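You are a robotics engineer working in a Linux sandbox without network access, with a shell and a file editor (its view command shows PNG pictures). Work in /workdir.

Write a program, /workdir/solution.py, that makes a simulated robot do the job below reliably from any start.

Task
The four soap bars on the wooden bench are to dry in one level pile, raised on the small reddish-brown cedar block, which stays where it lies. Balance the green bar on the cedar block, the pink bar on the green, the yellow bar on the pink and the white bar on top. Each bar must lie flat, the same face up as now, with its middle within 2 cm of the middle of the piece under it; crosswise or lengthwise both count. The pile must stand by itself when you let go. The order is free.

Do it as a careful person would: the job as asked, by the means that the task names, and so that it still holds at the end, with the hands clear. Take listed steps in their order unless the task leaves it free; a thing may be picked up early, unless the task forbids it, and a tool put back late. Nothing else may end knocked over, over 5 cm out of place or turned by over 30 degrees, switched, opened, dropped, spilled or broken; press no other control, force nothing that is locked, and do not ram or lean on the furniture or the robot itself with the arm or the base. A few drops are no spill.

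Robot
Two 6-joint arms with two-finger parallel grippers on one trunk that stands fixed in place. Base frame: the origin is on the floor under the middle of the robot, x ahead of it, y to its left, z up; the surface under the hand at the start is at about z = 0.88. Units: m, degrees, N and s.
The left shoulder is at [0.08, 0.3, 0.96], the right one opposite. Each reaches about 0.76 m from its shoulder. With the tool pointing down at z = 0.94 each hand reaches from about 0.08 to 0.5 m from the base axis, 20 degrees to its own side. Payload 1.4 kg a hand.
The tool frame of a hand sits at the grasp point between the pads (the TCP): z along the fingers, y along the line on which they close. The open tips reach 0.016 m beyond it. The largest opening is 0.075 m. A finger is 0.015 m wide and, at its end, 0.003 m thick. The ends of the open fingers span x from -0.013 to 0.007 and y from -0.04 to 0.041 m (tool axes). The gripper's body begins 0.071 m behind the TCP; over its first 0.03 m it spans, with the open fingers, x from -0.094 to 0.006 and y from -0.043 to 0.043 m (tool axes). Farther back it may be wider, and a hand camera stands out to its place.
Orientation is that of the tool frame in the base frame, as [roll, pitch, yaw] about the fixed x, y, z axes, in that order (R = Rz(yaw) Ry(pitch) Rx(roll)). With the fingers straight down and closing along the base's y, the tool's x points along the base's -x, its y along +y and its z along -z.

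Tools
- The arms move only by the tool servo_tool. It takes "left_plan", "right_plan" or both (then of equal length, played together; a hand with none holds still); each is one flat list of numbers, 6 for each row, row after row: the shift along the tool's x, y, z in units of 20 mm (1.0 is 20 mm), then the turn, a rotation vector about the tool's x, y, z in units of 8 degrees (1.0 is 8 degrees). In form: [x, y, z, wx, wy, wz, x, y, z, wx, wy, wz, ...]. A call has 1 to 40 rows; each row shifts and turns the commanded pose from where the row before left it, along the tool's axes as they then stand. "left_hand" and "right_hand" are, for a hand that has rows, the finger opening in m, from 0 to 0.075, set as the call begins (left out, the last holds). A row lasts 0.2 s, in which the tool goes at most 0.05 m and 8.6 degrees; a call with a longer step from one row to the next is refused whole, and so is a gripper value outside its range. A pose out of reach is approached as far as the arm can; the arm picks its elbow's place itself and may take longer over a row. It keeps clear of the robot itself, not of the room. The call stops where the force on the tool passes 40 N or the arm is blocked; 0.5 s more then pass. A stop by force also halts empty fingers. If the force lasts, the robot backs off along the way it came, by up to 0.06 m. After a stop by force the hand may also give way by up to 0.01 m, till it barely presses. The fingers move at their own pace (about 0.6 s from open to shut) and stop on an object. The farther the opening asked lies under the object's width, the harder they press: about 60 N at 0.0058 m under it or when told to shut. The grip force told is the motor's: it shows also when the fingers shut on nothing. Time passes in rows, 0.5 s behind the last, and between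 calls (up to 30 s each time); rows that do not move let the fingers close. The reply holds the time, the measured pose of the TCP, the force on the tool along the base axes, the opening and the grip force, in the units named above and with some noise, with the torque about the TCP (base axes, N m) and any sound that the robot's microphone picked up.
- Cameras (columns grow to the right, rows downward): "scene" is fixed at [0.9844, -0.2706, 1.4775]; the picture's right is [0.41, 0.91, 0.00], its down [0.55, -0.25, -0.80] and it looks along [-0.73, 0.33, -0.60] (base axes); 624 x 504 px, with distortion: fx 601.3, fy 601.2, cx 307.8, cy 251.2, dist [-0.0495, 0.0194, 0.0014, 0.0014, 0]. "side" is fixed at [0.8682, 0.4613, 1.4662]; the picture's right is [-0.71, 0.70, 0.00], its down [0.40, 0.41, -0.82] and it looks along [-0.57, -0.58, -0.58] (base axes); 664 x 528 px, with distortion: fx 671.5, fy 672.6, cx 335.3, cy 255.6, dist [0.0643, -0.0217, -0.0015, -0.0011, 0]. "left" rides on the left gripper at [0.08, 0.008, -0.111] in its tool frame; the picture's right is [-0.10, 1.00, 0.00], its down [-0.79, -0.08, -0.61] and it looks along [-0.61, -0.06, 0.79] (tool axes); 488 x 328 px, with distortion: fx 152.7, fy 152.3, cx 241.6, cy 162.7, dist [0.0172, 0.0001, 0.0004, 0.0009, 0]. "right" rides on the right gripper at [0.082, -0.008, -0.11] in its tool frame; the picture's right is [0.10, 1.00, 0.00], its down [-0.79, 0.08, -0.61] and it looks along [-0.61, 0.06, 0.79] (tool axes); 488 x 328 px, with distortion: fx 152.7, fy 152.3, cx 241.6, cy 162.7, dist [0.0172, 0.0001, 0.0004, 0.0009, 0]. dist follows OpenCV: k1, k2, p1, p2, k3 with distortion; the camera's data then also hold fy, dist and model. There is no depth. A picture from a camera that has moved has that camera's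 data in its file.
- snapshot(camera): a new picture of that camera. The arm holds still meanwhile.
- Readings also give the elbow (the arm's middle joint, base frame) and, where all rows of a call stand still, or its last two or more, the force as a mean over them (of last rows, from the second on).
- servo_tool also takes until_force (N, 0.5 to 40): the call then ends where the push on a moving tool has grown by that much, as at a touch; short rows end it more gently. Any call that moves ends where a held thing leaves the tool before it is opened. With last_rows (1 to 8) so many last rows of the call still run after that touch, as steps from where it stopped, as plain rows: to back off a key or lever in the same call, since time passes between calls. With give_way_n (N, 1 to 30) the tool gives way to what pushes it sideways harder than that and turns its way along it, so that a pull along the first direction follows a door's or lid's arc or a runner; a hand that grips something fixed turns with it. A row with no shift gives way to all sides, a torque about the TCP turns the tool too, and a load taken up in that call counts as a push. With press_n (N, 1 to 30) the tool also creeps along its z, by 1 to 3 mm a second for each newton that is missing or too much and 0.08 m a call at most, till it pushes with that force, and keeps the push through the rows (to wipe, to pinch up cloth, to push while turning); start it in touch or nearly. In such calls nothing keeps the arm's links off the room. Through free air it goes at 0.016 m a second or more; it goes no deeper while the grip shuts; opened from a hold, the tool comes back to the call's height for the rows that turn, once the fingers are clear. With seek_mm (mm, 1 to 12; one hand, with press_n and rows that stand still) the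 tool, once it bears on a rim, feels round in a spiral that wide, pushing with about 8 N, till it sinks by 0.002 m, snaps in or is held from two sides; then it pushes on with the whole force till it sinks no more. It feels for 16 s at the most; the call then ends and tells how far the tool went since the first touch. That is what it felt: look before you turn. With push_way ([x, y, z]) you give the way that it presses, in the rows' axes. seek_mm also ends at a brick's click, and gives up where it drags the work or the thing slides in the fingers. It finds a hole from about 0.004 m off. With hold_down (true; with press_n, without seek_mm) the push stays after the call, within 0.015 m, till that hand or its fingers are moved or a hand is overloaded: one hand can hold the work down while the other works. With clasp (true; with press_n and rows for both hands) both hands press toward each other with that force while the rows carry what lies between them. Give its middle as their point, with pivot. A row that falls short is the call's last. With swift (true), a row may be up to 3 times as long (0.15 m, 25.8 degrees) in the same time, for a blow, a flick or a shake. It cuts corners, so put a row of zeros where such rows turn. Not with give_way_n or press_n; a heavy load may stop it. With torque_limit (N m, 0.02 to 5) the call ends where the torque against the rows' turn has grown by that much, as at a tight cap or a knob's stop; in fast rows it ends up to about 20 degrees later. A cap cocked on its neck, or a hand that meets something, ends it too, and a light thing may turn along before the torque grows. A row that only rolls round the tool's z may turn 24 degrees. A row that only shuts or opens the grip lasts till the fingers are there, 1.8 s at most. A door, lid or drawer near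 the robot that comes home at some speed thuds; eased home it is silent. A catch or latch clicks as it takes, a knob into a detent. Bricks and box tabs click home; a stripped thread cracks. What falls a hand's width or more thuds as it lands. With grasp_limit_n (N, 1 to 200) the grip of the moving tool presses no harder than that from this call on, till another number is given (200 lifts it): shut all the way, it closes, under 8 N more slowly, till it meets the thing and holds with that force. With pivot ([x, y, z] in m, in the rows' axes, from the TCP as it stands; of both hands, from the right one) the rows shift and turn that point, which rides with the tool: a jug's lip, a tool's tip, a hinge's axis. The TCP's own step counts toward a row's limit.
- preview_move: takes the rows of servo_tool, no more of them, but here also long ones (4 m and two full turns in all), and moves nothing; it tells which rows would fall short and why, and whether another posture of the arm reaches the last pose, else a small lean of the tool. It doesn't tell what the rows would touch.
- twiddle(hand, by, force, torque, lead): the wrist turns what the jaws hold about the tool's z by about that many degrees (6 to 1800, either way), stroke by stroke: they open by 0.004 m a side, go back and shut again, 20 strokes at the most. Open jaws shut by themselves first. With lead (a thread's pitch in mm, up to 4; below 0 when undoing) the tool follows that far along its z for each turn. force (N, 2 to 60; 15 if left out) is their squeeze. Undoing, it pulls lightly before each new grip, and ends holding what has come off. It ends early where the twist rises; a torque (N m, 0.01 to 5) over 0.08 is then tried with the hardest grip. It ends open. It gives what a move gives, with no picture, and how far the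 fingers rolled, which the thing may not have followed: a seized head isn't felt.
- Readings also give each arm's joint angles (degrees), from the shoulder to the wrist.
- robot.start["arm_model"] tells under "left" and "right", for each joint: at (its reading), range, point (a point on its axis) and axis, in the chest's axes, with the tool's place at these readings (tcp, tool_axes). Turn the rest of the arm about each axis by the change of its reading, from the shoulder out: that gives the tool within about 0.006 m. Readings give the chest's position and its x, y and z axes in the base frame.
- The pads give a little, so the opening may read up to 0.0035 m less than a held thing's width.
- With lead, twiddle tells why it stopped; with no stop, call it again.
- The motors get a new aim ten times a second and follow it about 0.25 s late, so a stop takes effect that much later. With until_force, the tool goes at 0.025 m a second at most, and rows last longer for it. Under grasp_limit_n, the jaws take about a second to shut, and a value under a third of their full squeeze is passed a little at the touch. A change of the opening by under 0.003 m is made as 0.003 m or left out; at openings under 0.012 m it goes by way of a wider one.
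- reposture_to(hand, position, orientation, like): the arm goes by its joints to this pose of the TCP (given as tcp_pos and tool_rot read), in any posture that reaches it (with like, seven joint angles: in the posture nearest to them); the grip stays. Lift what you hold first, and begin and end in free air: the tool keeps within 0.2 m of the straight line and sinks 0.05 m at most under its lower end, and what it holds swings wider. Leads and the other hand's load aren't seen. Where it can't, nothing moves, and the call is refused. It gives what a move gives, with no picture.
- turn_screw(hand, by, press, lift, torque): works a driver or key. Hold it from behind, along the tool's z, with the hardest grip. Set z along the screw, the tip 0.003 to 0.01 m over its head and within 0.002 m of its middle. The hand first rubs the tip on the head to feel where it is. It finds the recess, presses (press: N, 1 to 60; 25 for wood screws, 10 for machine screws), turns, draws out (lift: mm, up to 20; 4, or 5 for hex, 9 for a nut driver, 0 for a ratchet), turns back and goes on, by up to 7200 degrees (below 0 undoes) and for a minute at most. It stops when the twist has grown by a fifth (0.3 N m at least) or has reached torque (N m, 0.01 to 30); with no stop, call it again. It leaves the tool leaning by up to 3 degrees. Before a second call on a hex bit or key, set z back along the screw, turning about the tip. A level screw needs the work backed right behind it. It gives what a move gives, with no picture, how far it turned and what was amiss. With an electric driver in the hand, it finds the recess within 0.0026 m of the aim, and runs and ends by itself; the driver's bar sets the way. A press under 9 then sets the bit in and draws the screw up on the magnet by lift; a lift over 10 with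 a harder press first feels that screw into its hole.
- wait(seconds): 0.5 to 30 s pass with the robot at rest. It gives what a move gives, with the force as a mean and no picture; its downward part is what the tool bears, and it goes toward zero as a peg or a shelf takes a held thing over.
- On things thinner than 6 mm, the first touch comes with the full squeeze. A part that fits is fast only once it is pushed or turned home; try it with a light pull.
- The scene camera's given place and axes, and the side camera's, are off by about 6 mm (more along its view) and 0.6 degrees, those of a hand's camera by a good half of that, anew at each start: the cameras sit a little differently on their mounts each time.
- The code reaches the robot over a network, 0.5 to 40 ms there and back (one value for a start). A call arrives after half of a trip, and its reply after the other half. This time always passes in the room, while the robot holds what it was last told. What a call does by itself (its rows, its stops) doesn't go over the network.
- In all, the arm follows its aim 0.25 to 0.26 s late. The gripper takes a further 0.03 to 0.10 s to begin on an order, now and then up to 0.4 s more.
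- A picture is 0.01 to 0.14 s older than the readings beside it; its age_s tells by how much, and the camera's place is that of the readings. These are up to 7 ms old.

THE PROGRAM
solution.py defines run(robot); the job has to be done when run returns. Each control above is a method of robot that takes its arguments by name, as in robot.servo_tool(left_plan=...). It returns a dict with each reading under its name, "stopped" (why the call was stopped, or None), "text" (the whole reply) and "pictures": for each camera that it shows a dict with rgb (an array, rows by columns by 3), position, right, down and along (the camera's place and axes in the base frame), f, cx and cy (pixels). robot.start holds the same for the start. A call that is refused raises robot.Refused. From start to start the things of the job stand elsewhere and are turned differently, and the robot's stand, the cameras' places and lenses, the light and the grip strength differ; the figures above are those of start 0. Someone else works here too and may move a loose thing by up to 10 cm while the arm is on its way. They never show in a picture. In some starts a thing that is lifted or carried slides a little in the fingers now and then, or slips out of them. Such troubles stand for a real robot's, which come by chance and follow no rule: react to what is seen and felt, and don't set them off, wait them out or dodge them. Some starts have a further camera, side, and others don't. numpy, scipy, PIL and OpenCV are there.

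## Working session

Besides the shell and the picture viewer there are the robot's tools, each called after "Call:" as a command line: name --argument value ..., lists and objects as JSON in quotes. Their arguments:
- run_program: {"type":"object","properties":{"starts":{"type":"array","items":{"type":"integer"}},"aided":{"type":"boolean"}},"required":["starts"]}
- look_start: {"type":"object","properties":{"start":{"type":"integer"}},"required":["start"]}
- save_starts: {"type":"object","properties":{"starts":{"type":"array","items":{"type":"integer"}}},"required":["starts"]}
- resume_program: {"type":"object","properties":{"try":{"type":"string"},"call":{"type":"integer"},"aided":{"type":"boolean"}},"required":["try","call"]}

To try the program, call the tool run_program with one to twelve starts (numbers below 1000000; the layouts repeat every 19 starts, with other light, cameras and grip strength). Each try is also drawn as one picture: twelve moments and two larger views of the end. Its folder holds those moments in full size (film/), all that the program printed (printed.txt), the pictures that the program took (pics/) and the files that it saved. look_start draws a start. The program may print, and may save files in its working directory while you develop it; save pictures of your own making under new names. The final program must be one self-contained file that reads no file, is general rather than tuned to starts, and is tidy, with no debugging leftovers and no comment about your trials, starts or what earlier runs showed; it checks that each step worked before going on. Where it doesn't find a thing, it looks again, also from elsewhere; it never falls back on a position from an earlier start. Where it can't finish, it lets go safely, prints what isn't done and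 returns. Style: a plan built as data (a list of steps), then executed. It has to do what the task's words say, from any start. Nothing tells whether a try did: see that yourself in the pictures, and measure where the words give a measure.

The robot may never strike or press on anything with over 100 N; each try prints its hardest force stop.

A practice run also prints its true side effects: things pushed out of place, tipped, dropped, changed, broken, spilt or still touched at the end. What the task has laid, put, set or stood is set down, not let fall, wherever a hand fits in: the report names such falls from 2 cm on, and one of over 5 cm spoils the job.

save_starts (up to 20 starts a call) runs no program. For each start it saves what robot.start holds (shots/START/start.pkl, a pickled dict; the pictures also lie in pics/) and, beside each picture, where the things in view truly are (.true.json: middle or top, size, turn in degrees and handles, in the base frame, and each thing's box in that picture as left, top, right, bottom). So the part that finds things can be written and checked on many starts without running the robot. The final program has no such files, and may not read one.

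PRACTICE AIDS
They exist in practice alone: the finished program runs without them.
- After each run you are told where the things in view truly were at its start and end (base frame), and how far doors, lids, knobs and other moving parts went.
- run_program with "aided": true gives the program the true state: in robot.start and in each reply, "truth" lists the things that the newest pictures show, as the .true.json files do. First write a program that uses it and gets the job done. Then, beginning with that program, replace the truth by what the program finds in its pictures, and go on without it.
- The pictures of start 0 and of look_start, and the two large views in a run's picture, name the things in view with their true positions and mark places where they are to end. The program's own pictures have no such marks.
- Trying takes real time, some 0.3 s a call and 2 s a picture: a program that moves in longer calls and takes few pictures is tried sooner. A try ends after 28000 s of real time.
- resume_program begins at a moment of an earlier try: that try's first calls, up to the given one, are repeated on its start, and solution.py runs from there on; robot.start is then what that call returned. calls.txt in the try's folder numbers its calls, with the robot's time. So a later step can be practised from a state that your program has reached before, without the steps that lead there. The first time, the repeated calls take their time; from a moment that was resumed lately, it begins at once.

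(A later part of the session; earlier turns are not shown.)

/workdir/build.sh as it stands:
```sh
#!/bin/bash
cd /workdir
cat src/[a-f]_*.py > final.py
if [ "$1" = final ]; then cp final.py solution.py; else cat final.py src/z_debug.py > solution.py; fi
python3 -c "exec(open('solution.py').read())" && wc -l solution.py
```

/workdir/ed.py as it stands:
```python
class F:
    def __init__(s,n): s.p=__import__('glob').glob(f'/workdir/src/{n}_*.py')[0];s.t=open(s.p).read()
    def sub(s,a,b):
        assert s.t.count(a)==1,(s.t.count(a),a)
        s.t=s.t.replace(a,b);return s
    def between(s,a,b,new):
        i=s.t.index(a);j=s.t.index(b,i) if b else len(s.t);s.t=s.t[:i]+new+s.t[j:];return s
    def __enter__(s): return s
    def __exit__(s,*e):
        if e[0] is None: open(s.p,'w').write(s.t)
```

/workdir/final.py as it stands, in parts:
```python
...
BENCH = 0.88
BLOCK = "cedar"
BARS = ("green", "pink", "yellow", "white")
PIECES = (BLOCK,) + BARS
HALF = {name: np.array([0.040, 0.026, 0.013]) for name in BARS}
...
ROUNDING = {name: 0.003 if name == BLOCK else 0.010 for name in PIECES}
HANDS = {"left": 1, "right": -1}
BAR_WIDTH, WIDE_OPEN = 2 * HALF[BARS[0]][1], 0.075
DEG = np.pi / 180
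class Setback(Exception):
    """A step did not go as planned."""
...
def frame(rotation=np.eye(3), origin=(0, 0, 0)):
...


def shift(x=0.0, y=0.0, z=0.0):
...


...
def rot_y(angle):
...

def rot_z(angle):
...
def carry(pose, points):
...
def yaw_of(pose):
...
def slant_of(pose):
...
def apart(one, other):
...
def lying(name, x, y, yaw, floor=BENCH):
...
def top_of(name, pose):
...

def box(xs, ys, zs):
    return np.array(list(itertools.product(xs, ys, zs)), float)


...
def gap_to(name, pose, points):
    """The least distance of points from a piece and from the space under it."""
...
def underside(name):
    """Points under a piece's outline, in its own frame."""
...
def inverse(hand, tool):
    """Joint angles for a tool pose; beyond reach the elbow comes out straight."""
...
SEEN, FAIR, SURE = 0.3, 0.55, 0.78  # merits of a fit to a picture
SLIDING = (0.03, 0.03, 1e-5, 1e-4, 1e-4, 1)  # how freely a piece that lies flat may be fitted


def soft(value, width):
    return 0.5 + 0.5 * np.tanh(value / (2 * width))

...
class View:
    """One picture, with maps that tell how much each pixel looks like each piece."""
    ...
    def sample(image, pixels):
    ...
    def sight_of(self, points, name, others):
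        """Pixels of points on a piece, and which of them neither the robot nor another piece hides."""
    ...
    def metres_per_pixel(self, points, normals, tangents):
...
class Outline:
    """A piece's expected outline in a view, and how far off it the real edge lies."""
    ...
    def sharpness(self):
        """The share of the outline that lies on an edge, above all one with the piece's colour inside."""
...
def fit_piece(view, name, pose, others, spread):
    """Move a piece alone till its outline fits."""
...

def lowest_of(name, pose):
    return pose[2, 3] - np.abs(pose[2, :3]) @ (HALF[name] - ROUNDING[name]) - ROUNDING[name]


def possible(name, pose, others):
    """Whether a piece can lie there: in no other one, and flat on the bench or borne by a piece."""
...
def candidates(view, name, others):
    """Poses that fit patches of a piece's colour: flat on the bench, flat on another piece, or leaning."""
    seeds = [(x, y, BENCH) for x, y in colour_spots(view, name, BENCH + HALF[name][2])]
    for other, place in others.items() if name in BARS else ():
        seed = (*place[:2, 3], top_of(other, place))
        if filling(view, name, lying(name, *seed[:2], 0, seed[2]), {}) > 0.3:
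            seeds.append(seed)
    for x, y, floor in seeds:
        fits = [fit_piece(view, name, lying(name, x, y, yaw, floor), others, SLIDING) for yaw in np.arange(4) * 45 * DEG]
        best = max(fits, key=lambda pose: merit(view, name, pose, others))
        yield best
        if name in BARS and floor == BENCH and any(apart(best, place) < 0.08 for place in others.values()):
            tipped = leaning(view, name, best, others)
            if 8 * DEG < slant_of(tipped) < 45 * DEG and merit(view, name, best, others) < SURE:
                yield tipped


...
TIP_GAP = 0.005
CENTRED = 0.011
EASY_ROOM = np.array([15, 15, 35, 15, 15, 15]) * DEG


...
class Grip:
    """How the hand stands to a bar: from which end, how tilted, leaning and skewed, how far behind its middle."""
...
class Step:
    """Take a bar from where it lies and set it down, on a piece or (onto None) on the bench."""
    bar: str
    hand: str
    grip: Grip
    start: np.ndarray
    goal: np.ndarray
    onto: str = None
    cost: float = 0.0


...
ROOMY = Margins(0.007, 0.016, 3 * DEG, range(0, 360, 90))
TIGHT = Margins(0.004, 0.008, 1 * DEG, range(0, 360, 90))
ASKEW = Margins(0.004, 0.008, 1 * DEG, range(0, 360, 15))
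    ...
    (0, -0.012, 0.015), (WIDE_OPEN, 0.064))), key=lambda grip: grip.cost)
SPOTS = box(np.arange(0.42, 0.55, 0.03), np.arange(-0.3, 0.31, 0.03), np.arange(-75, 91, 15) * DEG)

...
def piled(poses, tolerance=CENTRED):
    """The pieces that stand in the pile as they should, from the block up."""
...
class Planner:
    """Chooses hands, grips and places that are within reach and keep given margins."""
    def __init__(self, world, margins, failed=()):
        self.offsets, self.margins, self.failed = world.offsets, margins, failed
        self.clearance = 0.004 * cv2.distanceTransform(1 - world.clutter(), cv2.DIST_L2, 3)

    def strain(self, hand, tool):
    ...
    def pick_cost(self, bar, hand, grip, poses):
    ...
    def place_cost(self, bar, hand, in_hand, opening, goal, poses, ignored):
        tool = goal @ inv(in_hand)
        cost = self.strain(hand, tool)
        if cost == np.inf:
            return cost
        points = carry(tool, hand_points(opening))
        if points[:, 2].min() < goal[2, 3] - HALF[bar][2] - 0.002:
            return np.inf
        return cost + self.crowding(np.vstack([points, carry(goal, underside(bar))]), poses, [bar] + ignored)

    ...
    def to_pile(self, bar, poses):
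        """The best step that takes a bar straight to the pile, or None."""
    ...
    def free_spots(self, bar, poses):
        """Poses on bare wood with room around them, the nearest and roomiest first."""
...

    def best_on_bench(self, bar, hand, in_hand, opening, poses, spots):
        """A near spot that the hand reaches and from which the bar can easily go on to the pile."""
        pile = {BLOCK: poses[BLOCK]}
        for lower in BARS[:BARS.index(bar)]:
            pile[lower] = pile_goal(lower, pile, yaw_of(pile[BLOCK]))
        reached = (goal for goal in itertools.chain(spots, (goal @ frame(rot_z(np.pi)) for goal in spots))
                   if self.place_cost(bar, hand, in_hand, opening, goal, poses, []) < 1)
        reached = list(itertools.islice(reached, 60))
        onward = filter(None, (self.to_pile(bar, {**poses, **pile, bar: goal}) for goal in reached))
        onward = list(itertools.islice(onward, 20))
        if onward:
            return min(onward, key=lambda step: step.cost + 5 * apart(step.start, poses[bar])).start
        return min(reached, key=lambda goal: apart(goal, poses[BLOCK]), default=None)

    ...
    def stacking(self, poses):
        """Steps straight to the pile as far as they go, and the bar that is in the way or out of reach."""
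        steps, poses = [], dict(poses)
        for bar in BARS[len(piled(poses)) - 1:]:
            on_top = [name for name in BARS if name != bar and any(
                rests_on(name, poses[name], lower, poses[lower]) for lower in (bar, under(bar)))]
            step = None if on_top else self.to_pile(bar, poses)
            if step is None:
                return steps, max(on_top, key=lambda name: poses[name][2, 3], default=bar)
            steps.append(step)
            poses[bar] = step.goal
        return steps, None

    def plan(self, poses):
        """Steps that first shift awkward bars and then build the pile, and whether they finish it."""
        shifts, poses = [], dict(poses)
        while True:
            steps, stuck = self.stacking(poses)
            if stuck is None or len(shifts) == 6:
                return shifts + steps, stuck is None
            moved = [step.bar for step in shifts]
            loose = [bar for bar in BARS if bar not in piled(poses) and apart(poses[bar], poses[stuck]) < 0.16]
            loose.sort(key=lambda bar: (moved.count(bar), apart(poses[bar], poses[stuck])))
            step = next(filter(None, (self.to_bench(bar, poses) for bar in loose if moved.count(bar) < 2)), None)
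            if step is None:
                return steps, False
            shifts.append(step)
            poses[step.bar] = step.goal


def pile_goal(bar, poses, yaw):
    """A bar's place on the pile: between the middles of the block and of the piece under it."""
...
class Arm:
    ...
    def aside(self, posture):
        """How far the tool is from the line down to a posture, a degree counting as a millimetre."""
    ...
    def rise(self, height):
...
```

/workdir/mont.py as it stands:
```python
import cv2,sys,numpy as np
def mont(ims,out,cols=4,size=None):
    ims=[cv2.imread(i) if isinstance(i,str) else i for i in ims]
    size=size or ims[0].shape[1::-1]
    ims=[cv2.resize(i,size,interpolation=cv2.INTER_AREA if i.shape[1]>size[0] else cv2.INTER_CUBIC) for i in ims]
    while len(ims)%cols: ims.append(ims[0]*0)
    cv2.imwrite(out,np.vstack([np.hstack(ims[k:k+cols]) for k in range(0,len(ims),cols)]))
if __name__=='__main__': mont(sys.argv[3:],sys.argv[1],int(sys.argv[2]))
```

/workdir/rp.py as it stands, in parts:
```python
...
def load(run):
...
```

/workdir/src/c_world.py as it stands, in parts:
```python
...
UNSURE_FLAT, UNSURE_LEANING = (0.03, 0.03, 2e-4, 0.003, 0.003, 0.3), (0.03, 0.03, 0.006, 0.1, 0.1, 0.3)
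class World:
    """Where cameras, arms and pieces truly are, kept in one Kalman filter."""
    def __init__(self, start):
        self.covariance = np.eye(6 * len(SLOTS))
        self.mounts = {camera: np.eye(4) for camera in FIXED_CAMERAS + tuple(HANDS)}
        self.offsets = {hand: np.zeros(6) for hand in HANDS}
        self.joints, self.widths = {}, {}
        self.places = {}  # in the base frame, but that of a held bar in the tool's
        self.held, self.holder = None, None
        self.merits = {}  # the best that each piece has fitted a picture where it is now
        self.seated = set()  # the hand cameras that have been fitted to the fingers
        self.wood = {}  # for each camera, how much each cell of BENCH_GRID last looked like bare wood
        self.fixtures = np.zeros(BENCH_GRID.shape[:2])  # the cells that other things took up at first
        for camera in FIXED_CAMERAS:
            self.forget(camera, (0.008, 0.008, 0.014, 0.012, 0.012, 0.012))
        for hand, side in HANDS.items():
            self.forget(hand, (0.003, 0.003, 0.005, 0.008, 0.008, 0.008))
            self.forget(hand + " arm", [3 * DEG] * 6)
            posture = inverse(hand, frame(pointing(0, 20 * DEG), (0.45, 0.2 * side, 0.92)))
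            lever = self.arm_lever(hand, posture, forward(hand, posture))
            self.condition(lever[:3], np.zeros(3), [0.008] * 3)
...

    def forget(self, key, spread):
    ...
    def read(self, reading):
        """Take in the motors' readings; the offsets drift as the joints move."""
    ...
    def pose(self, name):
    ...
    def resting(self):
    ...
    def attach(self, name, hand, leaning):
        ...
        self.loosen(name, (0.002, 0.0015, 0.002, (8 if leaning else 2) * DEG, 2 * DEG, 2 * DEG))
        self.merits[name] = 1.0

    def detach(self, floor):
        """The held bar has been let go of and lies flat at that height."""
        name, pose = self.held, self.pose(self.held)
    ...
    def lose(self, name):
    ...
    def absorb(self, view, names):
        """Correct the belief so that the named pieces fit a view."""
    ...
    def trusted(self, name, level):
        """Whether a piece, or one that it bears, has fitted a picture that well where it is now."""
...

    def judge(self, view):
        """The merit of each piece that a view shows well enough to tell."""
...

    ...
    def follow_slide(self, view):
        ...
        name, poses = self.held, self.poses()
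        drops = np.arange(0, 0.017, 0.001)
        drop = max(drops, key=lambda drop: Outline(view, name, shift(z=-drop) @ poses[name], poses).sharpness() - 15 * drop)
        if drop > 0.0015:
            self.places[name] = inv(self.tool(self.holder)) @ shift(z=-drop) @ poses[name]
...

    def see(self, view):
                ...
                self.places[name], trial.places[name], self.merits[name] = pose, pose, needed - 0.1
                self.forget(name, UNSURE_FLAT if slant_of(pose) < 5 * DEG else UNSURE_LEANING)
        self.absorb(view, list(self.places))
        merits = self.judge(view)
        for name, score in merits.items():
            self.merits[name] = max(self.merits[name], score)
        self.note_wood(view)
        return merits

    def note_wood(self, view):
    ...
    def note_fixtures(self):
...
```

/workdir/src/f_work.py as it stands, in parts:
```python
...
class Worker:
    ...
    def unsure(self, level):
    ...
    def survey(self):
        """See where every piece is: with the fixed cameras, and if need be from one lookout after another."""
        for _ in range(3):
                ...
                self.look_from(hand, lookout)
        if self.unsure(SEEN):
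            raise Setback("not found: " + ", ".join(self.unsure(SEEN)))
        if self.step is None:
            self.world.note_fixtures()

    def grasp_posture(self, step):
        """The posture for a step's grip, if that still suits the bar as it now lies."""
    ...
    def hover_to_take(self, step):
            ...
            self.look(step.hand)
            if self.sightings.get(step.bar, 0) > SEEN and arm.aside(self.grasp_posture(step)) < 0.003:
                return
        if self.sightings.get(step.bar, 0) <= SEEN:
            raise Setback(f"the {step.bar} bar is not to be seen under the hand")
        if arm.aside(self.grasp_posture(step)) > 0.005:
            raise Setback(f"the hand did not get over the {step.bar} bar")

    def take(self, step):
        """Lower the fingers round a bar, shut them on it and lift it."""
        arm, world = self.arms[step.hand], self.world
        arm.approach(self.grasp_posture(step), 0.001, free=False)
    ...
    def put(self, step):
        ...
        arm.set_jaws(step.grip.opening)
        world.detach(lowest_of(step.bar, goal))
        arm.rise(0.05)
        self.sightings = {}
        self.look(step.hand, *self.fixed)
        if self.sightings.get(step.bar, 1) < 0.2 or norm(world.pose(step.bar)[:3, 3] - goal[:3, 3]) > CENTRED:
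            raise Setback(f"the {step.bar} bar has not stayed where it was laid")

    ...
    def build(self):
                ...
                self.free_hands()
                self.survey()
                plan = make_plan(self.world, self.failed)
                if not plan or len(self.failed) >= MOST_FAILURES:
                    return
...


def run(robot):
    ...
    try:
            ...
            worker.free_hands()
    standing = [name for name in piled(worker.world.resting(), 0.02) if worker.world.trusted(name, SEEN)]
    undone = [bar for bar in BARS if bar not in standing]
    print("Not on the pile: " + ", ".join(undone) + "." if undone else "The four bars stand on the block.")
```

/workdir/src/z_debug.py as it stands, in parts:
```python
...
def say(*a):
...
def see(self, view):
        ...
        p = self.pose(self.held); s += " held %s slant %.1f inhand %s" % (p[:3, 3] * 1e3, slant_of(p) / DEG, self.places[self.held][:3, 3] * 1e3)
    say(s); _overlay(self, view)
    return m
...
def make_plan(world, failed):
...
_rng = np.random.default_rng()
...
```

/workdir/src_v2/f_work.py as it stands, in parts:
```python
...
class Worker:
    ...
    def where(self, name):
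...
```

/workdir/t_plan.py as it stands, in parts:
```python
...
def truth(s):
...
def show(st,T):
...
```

```bash
cd /workdir; cat > t_face2.py <<'E'
import pickle,numpy as np,cv2,random
from mont import mont
R=pickle.load(open('faces.pkl','rb'));random.seed(1)
ims=[]
for n in ('green','pink','yellow','white'):
    for cams in (('left','right'),('scene','side')):
        L=[r for r in R if r['name']==n and r['cam'] in cams and r['shown'].mean()>.9 and r['across']>.5 and r['eye'][2]>.05]
        for r in random.sample(L,12):
            im=np.clip(r['img'][...,::-1]*(150/r['img'].max(2).mean()),0,255).astype(np.uint8).transpose(1,0,2)
            im=cv2.resize(im,None,fx=2,fy=2,interpolation=cv2.INTER_CUBIC);cv2.putText(im,'%s:%d %.1f %.1f'%(r['run'].split('start')[1],r['i'],r['across'],r['along']),(2,10),0,.35,(255,0,0),1);ims.append(im)
mont(ims,'m.png',12)
E
python3 t_face2.py
```

```text
(no output)
```

View /workdir/m.png

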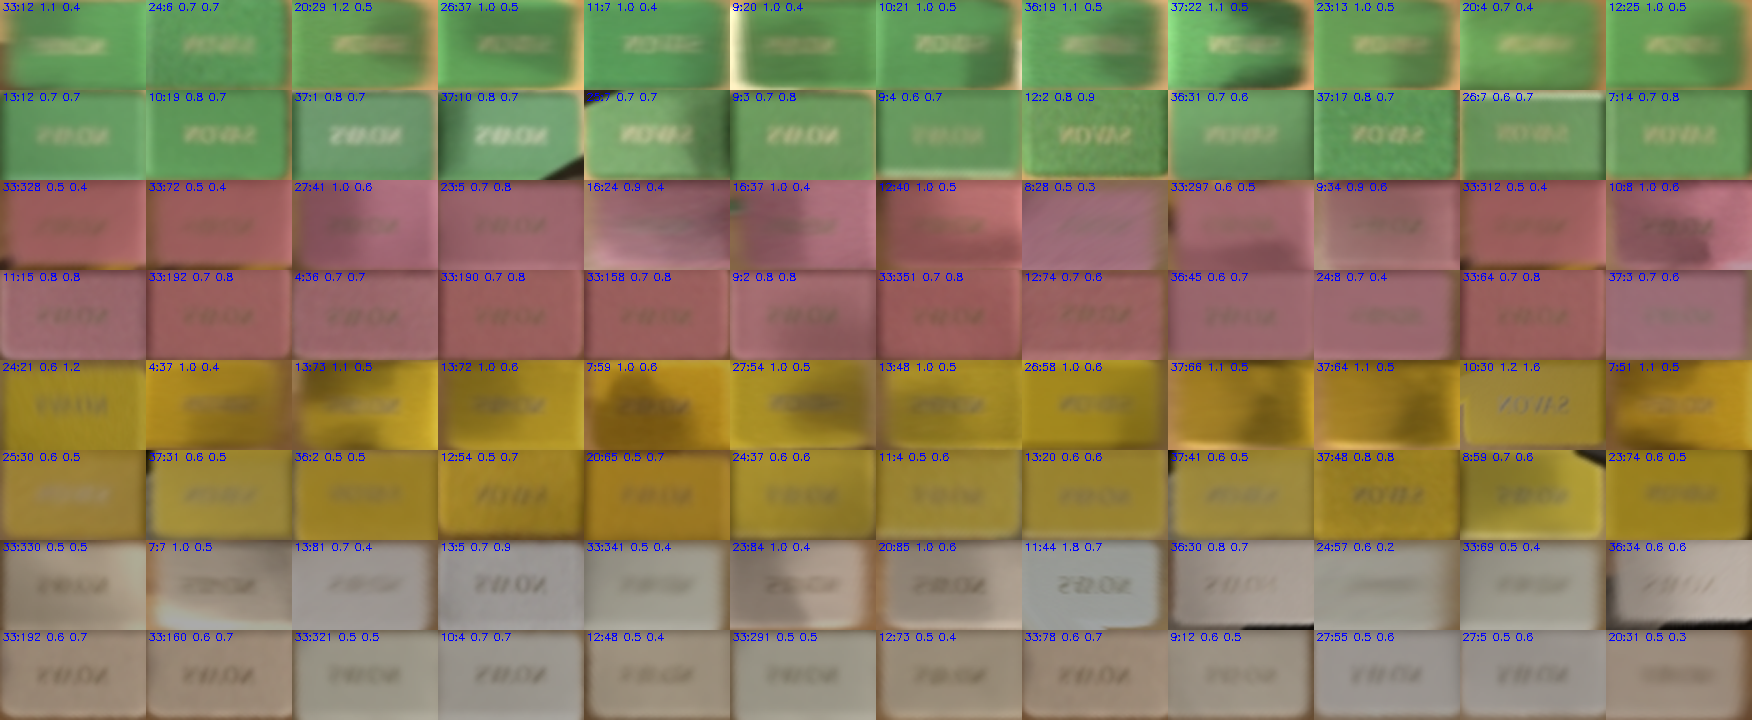

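```bash
cd /workdir; cat > t_face3.py <<'E'
import pickle,numpy as np,cv2
np.set_printoptions(precision=3,suppress=True,linewidth=200)
R=pickle.load(open('faces.pkl','rb'))
FL={'013_start16':45,'013_start12':60,'013_start24':45,'013_start37':56}
def vec(r,y0=0):
    L=np.log(r['img']+6)[22:51];c=22+y0
    mid=L[:,c-2:c+3].mean(1);side=(L[:,c-9:c-6].mean(1)+L[:,c+7:c+10].mean(1))/2
    return (mid-side).mean(0)
for n in ('green','pink','yellow','white'):
  for cams in (('left','right'),('scene','side')):
    L=[r for r in R if r['name']==n and r['cam'] in cams and r['shown'][22:51,12:33].all() and r['across']>.4 and r['eye'][2]>.05 and r['merit']>.78 and not (r['run'].endswith('33') and r['i']>70)]
    fl=np.array([n=='yellow' and r['i']>FL.get(r['run'][5:],1e9) for r in L])
    V=np.array([vec(r) for r in L]);d=V[~fl].mean(0)
    print(n,cams[0],len(L),'mean',d,'sd',V[~fl].std(0))
    u=d if n=='white' else d-d.mean();s=V@u/(d@u)
    print('   stamp pct',np.percentile(s[~fl],[0,1,5,25,50,75,100]),'blank',np.percentile(s[fl],[0,5,50,95,100]) if fl.any() else '')
    o=np.argsort(np.where(fl,9,s))[:4];print('   worst',[(L[k]['run'][5:],L[k]['i'],round(float(L[k]['across']),2),L[k]['eye']) for k in o])
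E
python3 t_face3.py
```

```text
green left 76 mean [0.339 0.053 0.185] sd [0.048 0.027 0.037]
   stamp pct [0.512 0.578 0.664 0.987 1.034 1.072 1.126] blank 
   worst [('012_start27', 32, 0.42, array([-0.085,  0.164,  0.064])), ('011_start13', 39, 0.52, array([-0.031, -0.157,  0.068])), ('012_start27', 30, 0.48, array([-0.083,  0.166,  0.076])), ('011_start13', 35, 0.55, array([-0.035, -0.156,  0.07 ]))]
green scene 142 mean [0.263 0.056 0.151] sd [0.055 0.034 0.05 ]
   stamp pct [0.452 0.517 0.581 0.879 1.03  1.114 1.421] blank 
   worst [('013_start12', 38, 0.44, array([0.7  , 0.563, 0.741])), ('011_start13', 13, 0.48, array([-0.417, -0.638,  0.633])), ('011_start13', 20, 0.48, array([-0.416, -0.638,  0.633])), ('011_start13', 4, 0.48, array([-0.418, -0.638,  0.632]))]
pink left 104 mean [-0.083  0.001 -0.078] sd [0.03  0.031 0.035]
   stamp pct [0.356 0.565 0.671 0.893 1.06  1.12  1.24 ] blank 
   worst [('011_start7', 5, 0.55, array([-0.054,  0.167,  0.189])), ('011_start13', 64, 0.49, array([-0.125,  0.129,  0.052])), ('013_start24', 20, 0.45, array([-0.393,  0.062,  0.069])), ('011_start8', 29, 0.43, array([-0.174,  0.118,  0.061]))]
pink scene 237 mean [-0.075  0.001 -0.071] sd [0.021 0.028 0.032]
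   stamp pct [0.532 0.562 0.767 0.928 1.019 1.076 1.421] blank 
   worst [('013_start12', 65, 0.4, array([ 0.565, -0.698,  0.714])), ('013_start12', 62, 0.4, array([ 0.567, -0.697,  0.715])), ('013_start12', 56, 0.4, array([ 0.566, -0.697,  0.715])), ('013_start12', 80, 0.4, array([ 0.565, -0.699,  0.714]))]
yellow left 111 mean [-0.09  -0.074  0.381] sd [0.031 0.032 0.094]
   stamp pct [0.461 0.549 0.618 0.871 1.093 1.149 1.299] blank [-0.029 -0.027 -0.002  0.033  0.043]
   worst [('013_start37', 5, 0.41, array([-0.028,  0.259,  0.195])), ('013_start24', 20, 0.44, array([0.048, 0.158, 0.069])), ('013_start12', 5, 0.43, array([-0.073,  0.203,  0.202])), ('012_start20', 4, 0.4, array([0.229, 0.119, 0.199]))]
yellow scene 268 mean [-0.067 -0.05   0.248] sd [0.03  0.036 0.098]
   stamp pct [0.367 0.396 0.523 0.867 0.948 1.195 1.608] blank [-0.135 -0.052 -0.001  0.051  0.093]
   worst [('011_start8', 32, 0.41, array([-0.448, -0.634,  0.65 ])), ('011_start8', 26, 0.41, array([-0.449, -0.633,  0.65 ])), ('011_start8', 46, 0.41, array([-0.448, -0.633,  0.651])), ('011_start8', 13, 0.41, array([-0.451, -0.628,  0.651]))]
white left 130 mean [-0.092 -0.106 -0.133] sd [0.025 0.025 0.029]
   stamp pct [0.061 0.161 0.704 0.908 1.017 1.143 1.583] blank 
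   worst [('013_start37', 81, 0.99, array([ 0.126, -0.004,  0.091])), ('013_start23', 66, 0.91, array([0.159, 0.01 , 0.088])), ('013_start37', 83, 1.08, array([ 0.126, -0.007,  0.06 ])), ('013_start37', 82, 1.07, array([ 0.126, -0.007,  0.064]))]
white scene 264 mean [-0.097 -0.11  -0.136] sd [0.019 0.017 0.02 ]
   stamp pct [-0.088  0.548  0.75   0.93   1.008  1.088  1.558] blank 
   worst [('012_start25', 55, 0.6, array([ 0.292, -0.386,  0.521])), ('011_start8', 76, 0.7, array([0.428, 0.251, 0.557])), ('011_start7', 75, 0.44, array([ 0.514, -0.496,  0.511])), ('011_start11', 3, 0.5, array([-0.537, -0.382,  0.611]))]
```

```bash
cd /workdir; cp -r src src_v3; cat > t_face4.py <<'E'
import pickle,numpy as np
np.set_printoptions(precision=2,suppress=True,linewidth=200)
R=pickle.load(open('faces.pkl','rb'))
FL={'013_start16':45,'013_start12':60,'013_start24':45,'013_start37':56}
ST={"green": (0.3, 0.05, 0.17), "pink": (-0.08, 0, -0.075), "yellow": (-0.08, -0.06, 0.3), "white": (-0.095, -0.11, -0.135)}
def sc(r):
    L=np.log(r['img']+6)[22:51:2];d=np.array(ST[r['name']]);u=d if r['name']=='white' else d-d.mean()
    s=L.mean(0)@u/(d@u);l,m,rr=s[[13,14,15]].mean(),s[[21,22,23]].mean(),s[[29,30,31]].mean()
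    return m-(l+rr)/2,abs(l-rr)
for n in ST:
    L=[r for r in R if r['name']==n and r['shown'][22:51,12:33].all() and r['across']>.4 and r['eye'][2]>.05 and r['merit']>.78 and not (r['run'].endswith('33') and r['i']>70)]
    fl=np.array([n=='yellow' and r['i']>FL.get(r['run'][5:],1e9) for r in L]);S=np.array([sc(r) for r in L])
    for lim in (9,1,.6):
        k=S[:,1]<lim
        print(n,lim,k.sum(),np.percentile(S[k&~fl,0],[0,1,5,50,100]),np.percentile(S[k&fl,0],[0,50,100]) if fl.any() else '')
E
python3 t_face4.py
```

```text
green 9 218 [0.39 0.45 0.57 0.95 1.32] 
green 1 218 [0.39 0.45 0.57 0.95 1.32] 
green 0.6 218 [0.39 0.45 0.57 0.95 1.32] 
pink 9 341 [0.4  0.55 0.76 1.03 1.41] 
pink 1 341 [0.4  0.55 0.76 1.03 1.41] 
pink 0.6 341 [0.4  0.55 0.76 1.03 1.41] 
yellow 9 379 [0.31 0.34 0.47 0.91 1.66] [-0.12 -0.    0.07]
yellow 1 379 [0.31 0.34 0.47 0.91 1.66] [-0.12 -0.    0.07]
yellow 0.6 377 [0.31 0.34 0.47 0.91 1.66] [-0.12 -0.    0.07]
white 9 394 [-0.1   0.34  0.74  1.06  1.66] 
white 1 379 [-0.1   0.58  0.76  1.06  1.59] 
white 0.6 368 [-0.1   0.58  0.76  1.06  1.59] 
```

```bash
cd /workdir; python3 - <<'E'
from ed import F
with F('b') as b:
    b.sub('''SLIDING = (0.03, 0.03, 1e-5, 1e-4, 1e-4, 1)  # how freely a piece that lies flat may be fitted
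''','''SLIDING = (0.03, 0.03, 1e-5, 1e-4, 1e-4, 1)  # how freely a piece that lies flat may be fitted
# A bar has a stamp on one face; this is how it changes the logarithms of red, green and blue.
STAMPS = {"green": (0.3, 0.05, 0.17), "pink": (-0.08, 0, -0.075), "yellow": (-0.08, -0.06, 0.3),
          "white": (-0.095, -0.11, -0.135)}
''')
    b.sub('''def lowest_of(name, pose):
    return pose[2, 3] - np.abs(pose[2, :3]) @ (HALF[name] - ROUNDING[name]) - ROUNDING[name]
''','''def shows_stamp(view, bar, pose, others):
    """Whether a bar's top face is the stamped one; None if the view cannot tell."""
    across = (np.array([[-0.008], [0], [0.008]]) + (-0.001, 0, 0.001)).ravel()
    strips = carry(pose, box(np.linspace(-0.014, 0.014, 15), across, HALF[bar][2:]))
    pixels, shown = view.sight_of(strips, bar, others)
    if (not shown.all() or view.pose[2, 3] < top_of(bar, pose) + 0.05
            or view.metres_per_pixel(strips, pose[:3, 1], pose[:3, 0]).max() > 0.0025):
        return None
    stamp = np.array(STAMPS[bar])
    hue = stamp if bar == "white" else stamp - stamp.mean()
    strength = np.log(view.sample(view.rgb, pixels[None]) + 6) @ hue / (stamp @ hue)
    left, middle, right = strength.reshape(-1, 3, 3).mean((0, 2))
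    return middle - (left + right) / 2 > 0.2 if abs(left - right) < 1 else None
''')
    b.sub('''        fits = [fit_piece(view, name, lying(name, x, y, yaw, floor), others, SLIDING) for yaw in np.arange(4) * 45 * DEG]
''','''        fits = [fit_piece(view, name, lying(name, x, y, yaw * DEG, floor), others, SLIDING) for yaw in (0, 45, 90, 135)]
''')
with F('a') as a:
    a.sub('''def box(xs, ys, zs):''','''def lowest_of(name, pose):
    return pose[2, 3] - np.abs(pose[2, :3]) @ (HALF[name] - ROUNDING[name]) - ROUNDING[name]


def box(xs, ys, zs):''')
with F('c') as c:
    c.sub('''        self.seated = set()''','''        self.faces = {bar: [] for bar in BARS}  # whether it showed its stamp, for each view since a bar was found
        self.first_faces = {}  # the verdict of those views when a bar was first taken
        self.seated = set()''')
    c.sub('''        self.merits[name] = 1.0

''','''        self.merits[name] = 1.0
        self.first_faces.setdefault(name, self.face(name))

''')
    c.sub('''    def judge(self, view):''','''    def face(self, bar):
        """Whether most views show a bar with its stamp up; None while too few have told."""
        votes = [vote for vote in self.faces[bar] if vote is not None]
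        return np.mean(votes) >= 0.5 if len(votes) >= 2 else None

    def upside_down(self):
        return [bar for bar, first in self.first_faces.items() if {first, self.face(bar)} == {True, False}]

    def judge(self, view):''')
    c.sub('''        drops = np.arange(0, 0.017, 0.001)
        drop = max(drops, key=lambda drop: Outline(view, name, shift(z=-drop) @ poses[name], poses).sharpness() - 15 * drop)
''','''        drop = max(np.arange(0, 0.017, 0.001),
                   key=lambda drop: Outline(view, name, shift(z=-drop) @ poses[name], poses).sharpness() - 15 * drop)
''')
    c.sub('''                self.forget(name, UNSURE_FLAT if slant_of(pose) < 5 * DEG else UNSURE_LEANING)
''','''                self.forget(name, UNSURE_FLAT if slant_of(pose) < 5 * DEG else UNSURE_LEANING)
                self.faces[name] = []
''')
    c.sub('''            self.merits[name] = max(self.merits[name], score)
''','''            self.merits[name] = max(self.merits[name], score)
            if name in BARS and name != self.held and score > SURE:
                self.faces[name].append(shows_stamp(view, name, self.places[name], self.poses()))
''')
with F('d') as d:
    d.sub('''CENTRED = 0.011
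''','''CENTRED = 0.011
TOPPLING = 106 * DEG  # a bar that is turned this far and stood on its end goes on over by itself
''')
    d.sub('''    """Take a bar from where it lies and set it down, on a piece or (onto None) on the bench."""''',
          '''    """Take a bar from where it lies and set it down: on a piece, or (onto None) on the bench, flat or to topple."""''')
    d.sub('''SPOTS = box(''','''TURNING_GRIPS = [Grip(*choice) for choice in itertools.product(
    (0, 180), (50, 45), (0,), (0,), (0.018,), (WIDE_OPEN, 0.064))]
SPOTS = box(''')
    d.sub('''        self.offsets, self.margins, self.failed = world.offsets, margins, failed
''','''        self.offsets, self.margins, self.failed = world.offsets, margins, failed
        self.upside_down = world.upside_down()
''')
    d.sub('''        if points[:, 2].min() < goal[2, 3] - HALF[bar][2] - 0.002:''','''        if points[:, 2].min() < lowest_of(bar, goal) - 0.002:''')
    d.sub('''    def best_on_bench(self, bar, hand, in_hand, opening, poses, spots):''','''    def to_other_face(self, bar, poses):
        """A step that stands a bar on its end so that it topples onto a free spot, turned over; or None."""
        picks = [(self.pick_cost(bar, hand, grip, poses), hand, grip) for grip in TURNING_GRIPS for hand in HANDS]
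        cost, hand, grip = min(picks, key=lambda pick: pick[0])
        for spot, way in itertools.product(self.free_spots(bar, poses) if cost < np.inf else (), (0, np.pi)):
            goal = spot @ frame(rot_z(way)) @ frame(rot_y(TOPPLING) @ rot_z(grip.end * DEG), (-0.025, 0, 0))
            goal = shift(z=BENCH - lowest_of(bar, goal)) @ goal
            if self.place_cost(bar, hand, grip.in_hand, grip.opening, goal, poses, []) < 0.3:
                return Step(bar, hand, grip, poses[bar], goal, None, cost)
        return None

    def onward(self, bar, poses):
        return self.to_other_face(bar, poses) if bar in self.upside_down else self.to_pile(bar, poses)

    def best_on_bench(self, bar, hand, in_hand, opening, poses, spots):''')
    d.sub('''(self.to_pile(bar, {**poses, **pile, bar: goal}) for goal in reached)''','''(self.onward(bar, {**poses, **pile, bar: goal}) for goal in reached)''')
    d.sub('''        """Steps straight to the pile as far as they go, and the bar that is in the way or out of reach."""
        steps, poses = [], dict(poses)
        for bar in BARS[len(piled(poses)) - 1:]:
''','''        """Steps straight to the pile, or up to one that turns a bar over; and the bar that stops them, if any."""
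        steps, poses = [], dict(poses)
        upright = {name: pose for name, pose in poses.items() if name not in self.upside_down}
        for bar in BARS[len(piled(upright)) - 1:]:
''')
    d.sub('''            step = None if on_top else self.to_pile(bar, poses)
''','''            step = None if on_top else self.onward(bar, poses)
''')
    d.sub('''            steps.append(step)
            poses[bar] = step.goal
        return steps, None''','''            steps.append(step)
            if step.onto is None:
                break
            poses[bar] = step.goal
        return steps, None''')
    d.sub('''            loose = [bar for bar in BARS if bar not in piled(poses) and apart(poses[bar], poses[stuck]) < 0.16]
''','''            loose = [bar for bar in BARS if (bar == stuck or bar not in piled(poses))
                     and apart(poses[bar], poses[stuck]) < 0.16]
''')
with F('f') as f:
    f.sub('''        """See where every piece is: with the fixed cameras, and if need be from one lookout after another."""''',
          '''        """Tell whether every piece is found: with the fixed cameras, and if need be from one lookout after another."""''')
    f.sub('''        if self.unsure(SEEN):
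            raise Setback("not found: " + ", ".join(self.unsure(SEEN)))
        if self.step is None:
            self.world.note_fixtures()
''','''        if self.unsure(SEEN):
            print("Not found: " + ", ".join(self.unsure(SEEN)) + ".")
        elif self.step is None:
            self.world.note_fixtures()
        return not self.unsure(SEEN)
''')
    f.sub('''            if self.sightings.get(step.bar, 0) > SEEN and arm.aside(self.grasp_posture(step)) < 0.003:
                return
''','''            if self.sightings.get(step.bar, 0) > SEEN and arm.aside(self.grasp_posture(step)) < 0.003:
                break
''')
    f.sub('''            raise Setback(f"the hand did not get over the {step.bar} bar")
''','''            raise Setback(f"the hand did not get over the {step.bar} bar")
        upside_down = step.bar in self.world.upside_down()
        if upside_down and step.onto or not upside_down and slant_of(step.goal) > 45 * DEG:
            raise Setback(f"the {step.bar} bar lies on its other face")
''')
    f.sub('''        world.detach(lowest_of(step.bar, goal))
        arm.rise(0.05)
''','''        world.detach(lowest_of(step.bar, goal))
        arm.rise(0.05)
        if slant_of(goal) > 45 * DEG:
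            world.lose(step.bar)
            return
''')
    f.sub('''                self.survey()
                plan = make_plan(self.world, self.failed)
''','''                plan = make_plan(self.world, self.failed) if self.survey() or self.survey() else []
''')
    f.sub('''    standing = [name for name in piled(worker.world.resting(), 0.02) if worker.world.trusted(name, SEEN)]
    undone = [bar for bar in BARS if bar not in standing]
    print("Not on the pile: " + ", ".join(undone) + "." if undone else "The four bars stand on the block.")''',
'''    world = worker.world
    standing = [name for name in piled(world.resting(), 0.02) if world.trusted(name, SEEN)]
    undone = [bar for bar in BARS if bar not in standing or bar in world.upside_down()]
    print("Not in place on the pile: " + ", ".join(undone) + "." if undone else "The four bars stand on the block.")''')
with F('z') as z:
    z.sub('''    say(s); _overlay''','''    s += " faces " + " ".join(n[0] + "".join("?" if v is None else "+" if v else "-" for v in self.faces[n][-4:]) for n in BARS)
    say(s); _overlay''')
E
./build.sh
cat > t_turn.py <<'E'
import sys,time
exec(open('t_plan.py').read().split("if __name__")[0])
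rng=np.random.default_rng(1)
for s in map(int,sys.argv[1:]):
    d=pickle.load(open(f'shots/{s}/start.pkl','rb'));T=truth(s);w=World(d)
    for n in PIECES: w.places[n]=T[n];w.forget(n,[.001,.001,2e-4,.003,.003,.01]);w.merits[n]=1
    for c in('scene','side'):
        v=View(c,d['pictures'][c]);w.absorb(v,list(PIECES));w.note_wood(v)
    k=rng.integers(4);bar=BARS[k]
    for b in BARS[:k]: T[b]=pile_goal(b,T,yaw_of(T[BLOCK]))
    while True:
        a=rng.uniform();p=lying(bar,*(a*T[bar][:2,3]+(1-a)*T[BLOCK][:2,3]+rng.normal(0,.02,2)),rng.uniform(0,7))
        if all(gap_to(o,q,carry(p,underside(bar)))>.012 for o,q in T.items() if o!=bar): break
    T[bar]=p;w.places=dict(T);w.upside_down=lambda:[bar]
    t0=time.time()
    for m in(ROOMY,TIGHT,ASKEW):
        p,ok=Planner(w,m).plan(T)
        if ok: break
    print(s,bar,'R' if m is ROOMY else 'T',ok,'%.1fs'%(time.time()-t0),*[show(x,T) for x in p],
       np.round(inverse(p[-1].hand,p[-1].goal@inv(p[-1].grip.in_hand))/DEG) if p else '',flush=True)
E
timeout 500 python3 t_turn.py $(seq 0 18)
```

```text
1666 solution.py
0 pink R True 0.2s pL[45 b18]>(0.49,0.23,-119) [-33.  40.  89.  58. -61.  83.]
1 yellow R True 0.2s yR[45 b18]>(0.53,-0.08,-45) [ 46.  57.  57.  68.  61. -88.]
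2 pink R True 3.6s pR[25 b-12]>(0.54,-0.24,29) pR[45 b18]>(0.52,-0.25,74) [-16.  42.  84.  56. -61.  87.]
3 pink T True 4.2s pL[35 b15 n]>(0.54,0.18,0) pL[45 b18]>(0.55,0.22,-75) [ 12.  45.  80.  49.  61. -97.]
4 pink R True 0.2s pR[45 b18]>(0.47,-0.08,135) [ 51.  50.  71.  71.  60. -77.]
5 yellow R True 3.9s yL[25]>(0.45,0.09,14) yL[45 b18]>(0.44,0.11,44) [-52.  41.  87.  65. -60.  76.]
6 white R True 0.2s wL[45 b18]>(0.50,0.14,-135) [-43.  40.  88.  49. -61.  94.]
7 white R True 0.2s wR[45 b18]>(0.49,-0.19,-104) [ -9.  31. 104.  35. -60. 102.]
8 white R True 0.2s wL[45 b18]>(0.46,0.19,-75) [  10.   26.  112.   33.   61. -100.]
9 white R True 0.2s wL[45 b18]>(0.44,0.11,44) [-52.  41.  87.  65. -60.  76.]
10 pink R True 3.7s pL[25]>(0.54,0.15,-14) pL[45 b18]>(0.51,0.15,-90) [  5.  50.  71.  67.  61. -81.]
11 green R True 2.8s gR[45 s8]>(0.54,-0.15,165) gR[45 b18]>(0.53,-0.14,135) [ 41.  44.  82.  47.  61. -99.]
12 green R True 0.2s gL[45 b18]>(0.55,0.25,105) [ 15.  48.  73.  59.  61. -89.]
13 yellow R True 4.5s yR[15 l5 b-12]>(0.48,-0.09,14) yR[45 b18]>(0.48,-0.10,89) [  3.  39.  90.  45. -61.  97.]
14 pink R True 3.9s pL[25]>(0.51,0.12,90) pL[45 b18]>(0.54,0.09,90) [ -3.  53.  66.  57.  61. -96.]
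15 yellow R True 0.2s yR[45 b18]>(0.53,-0.11,-45) [ 43.  50.  71.  57.  61. -93.]
16 white R True 0.2s wL[45 b18]>(0.47,0.20,-135) [-39.  27. 110.  33. -61. 101.]
17 pink R True 2.8s pL[25]>(0.51,0.27,165) pL[45 b18]>(0.49,0.28,105) [ 22.  41.  87.  64.  60. -76.]
18 pink R True 3.6s pL[35]>(0.54,0.15,-14) pL[45 b18]>(0.55,0.26,59) [-26.  44.  81.  47. -61.  98.]
```

```bash
cd /workdir; python3 - <<'E'
from ed import F
with F('d') as d:
    d.sub('''TURNING_GRIPS = [Grip(*choice) for choice in itertools.product(
    (0, 180), (50, 45), (0,), (0,), (0.018,), (WIDE_OPEN, 0.064))]
''','''TURNING_GRIPS = [Grip(end, 50, back=0.018, opening=opening) for end in (0, 180) for opening in (WIDE_OPEN, 0.064)]
''')
    d.sub("106 * DEG","105 * DEG")
with F('z') as z:
    z.sub('_rec["drop"] = str(_rng.choice(BARS))','_rec["drop"] = str(_rng.choice(BARS[1:]))')
E
./build.sh; timeout 500 python3 t_turn.py $(seq 0 18) | cut -c1-150
```

```text
1665 solution.py
0 pink R True 0.2s pL[50 b18]>(0.49,0.23,-119) [-32.  37.  88.  58. -55.  86.]
1 yellow R True 0.2s yR[50 b18]>(0.53,-0.08,-45) [ 45.  56.  55.  69.  55. -90.]
2 pink R True 3.5s pR[25 b-12]>(0.54,-0.24,29) pR[50 b18]>(0.52,-0.25,75) [-16.  40.  83.  57. -55.  89.]
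3 pink T True 4.2s pL[35 b15 n]>(0.54,0.18,14) pL[50 b18]>(0.55,0.22,-75) [ 11.  43.  78.  53.  55. -97.]
4 pink R True 0.2s pR[50 b18]>(0.47,-0.08,135) [ 51.  47.  71.  70.  55. -80.]
5 yellow R True 4.1s yL[25]>(0.45,0.09,14) yL[50 b18]>(0.44,0.11,44) [-51.  38.  87.  63. -55.  79.]
6 white R True 0.3s wR[50 b18]>(0.44,0.02,150) [ 60.  49.  67.  64.  55. -89.]
7 white R True 4.1s wR[45 l-5]>(0.54,0.12,-150) wL[50 b18]>(0.54,0.09,90) [ -4.  52.  63.  60.  55. -96.]
8 white R True 0.2s wL[50 b18]>(0.46,0.19,-75) [   9.   24.  110.   38.   55. -101.]
9 white R True 0.2s wL[50 b18]>(0.44,0.11,44) [-51.  38.  87.  63. -55.  79.]
10 pink R True 3.8s pL[25]>(0.54,0.15,-29) pL[50 b18]>(0.51,0.15,-90) [  4.  47.  71.  67.  55. -83.]
11 green R True 2.8s gR[45 s8]>(0.54,-0.15,165) gR[50 b18]>(0.54,-0.13,-89) [  0.  53.  60.  67. -55.  90.]
12 green R True 3.3s gR[25]>(0.48,-0.12,165) gL[50 b18]>(0.46,0.25,105) [ 18.  29. 101.  54.  55. -85.]
13 yellow R True 4.8s yR[15 l5 b-12]>(0.45,-0.09,0) yL[50 b18]>(0.51,0.15,-90) [  4.  47.  71.  67.  55. -83.]
14 pink R True 4.0s pL[25]>(0.51,0.12,90) pL[50 b18]>(0.54,0.09,90) [ -4.  52.  63.  60.  55. -96.]
15 yellow R True 0.2s yR[50 b18]>(0.54,-0.07,89) [  7.  51.  65.  54. -54. 102.]
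16 white R True 0.2s wL[50 b18]>(0.47,0.20,-135) [-39.  25. 108.  38. -54. 101.]
17 pink R True 2.9s pL[25]>(0.51,0.30,135) pL[50 b18]>(0.49,0.28,105) [ 21.  38.  87.  63.  55. -80.]
18 pink R True 3.6s pL[35]>(0.54,0.15,-14) pL[50 b18]>(0.55,0.23,59) [-28.  47.  71.  60. -55.  93.]
```

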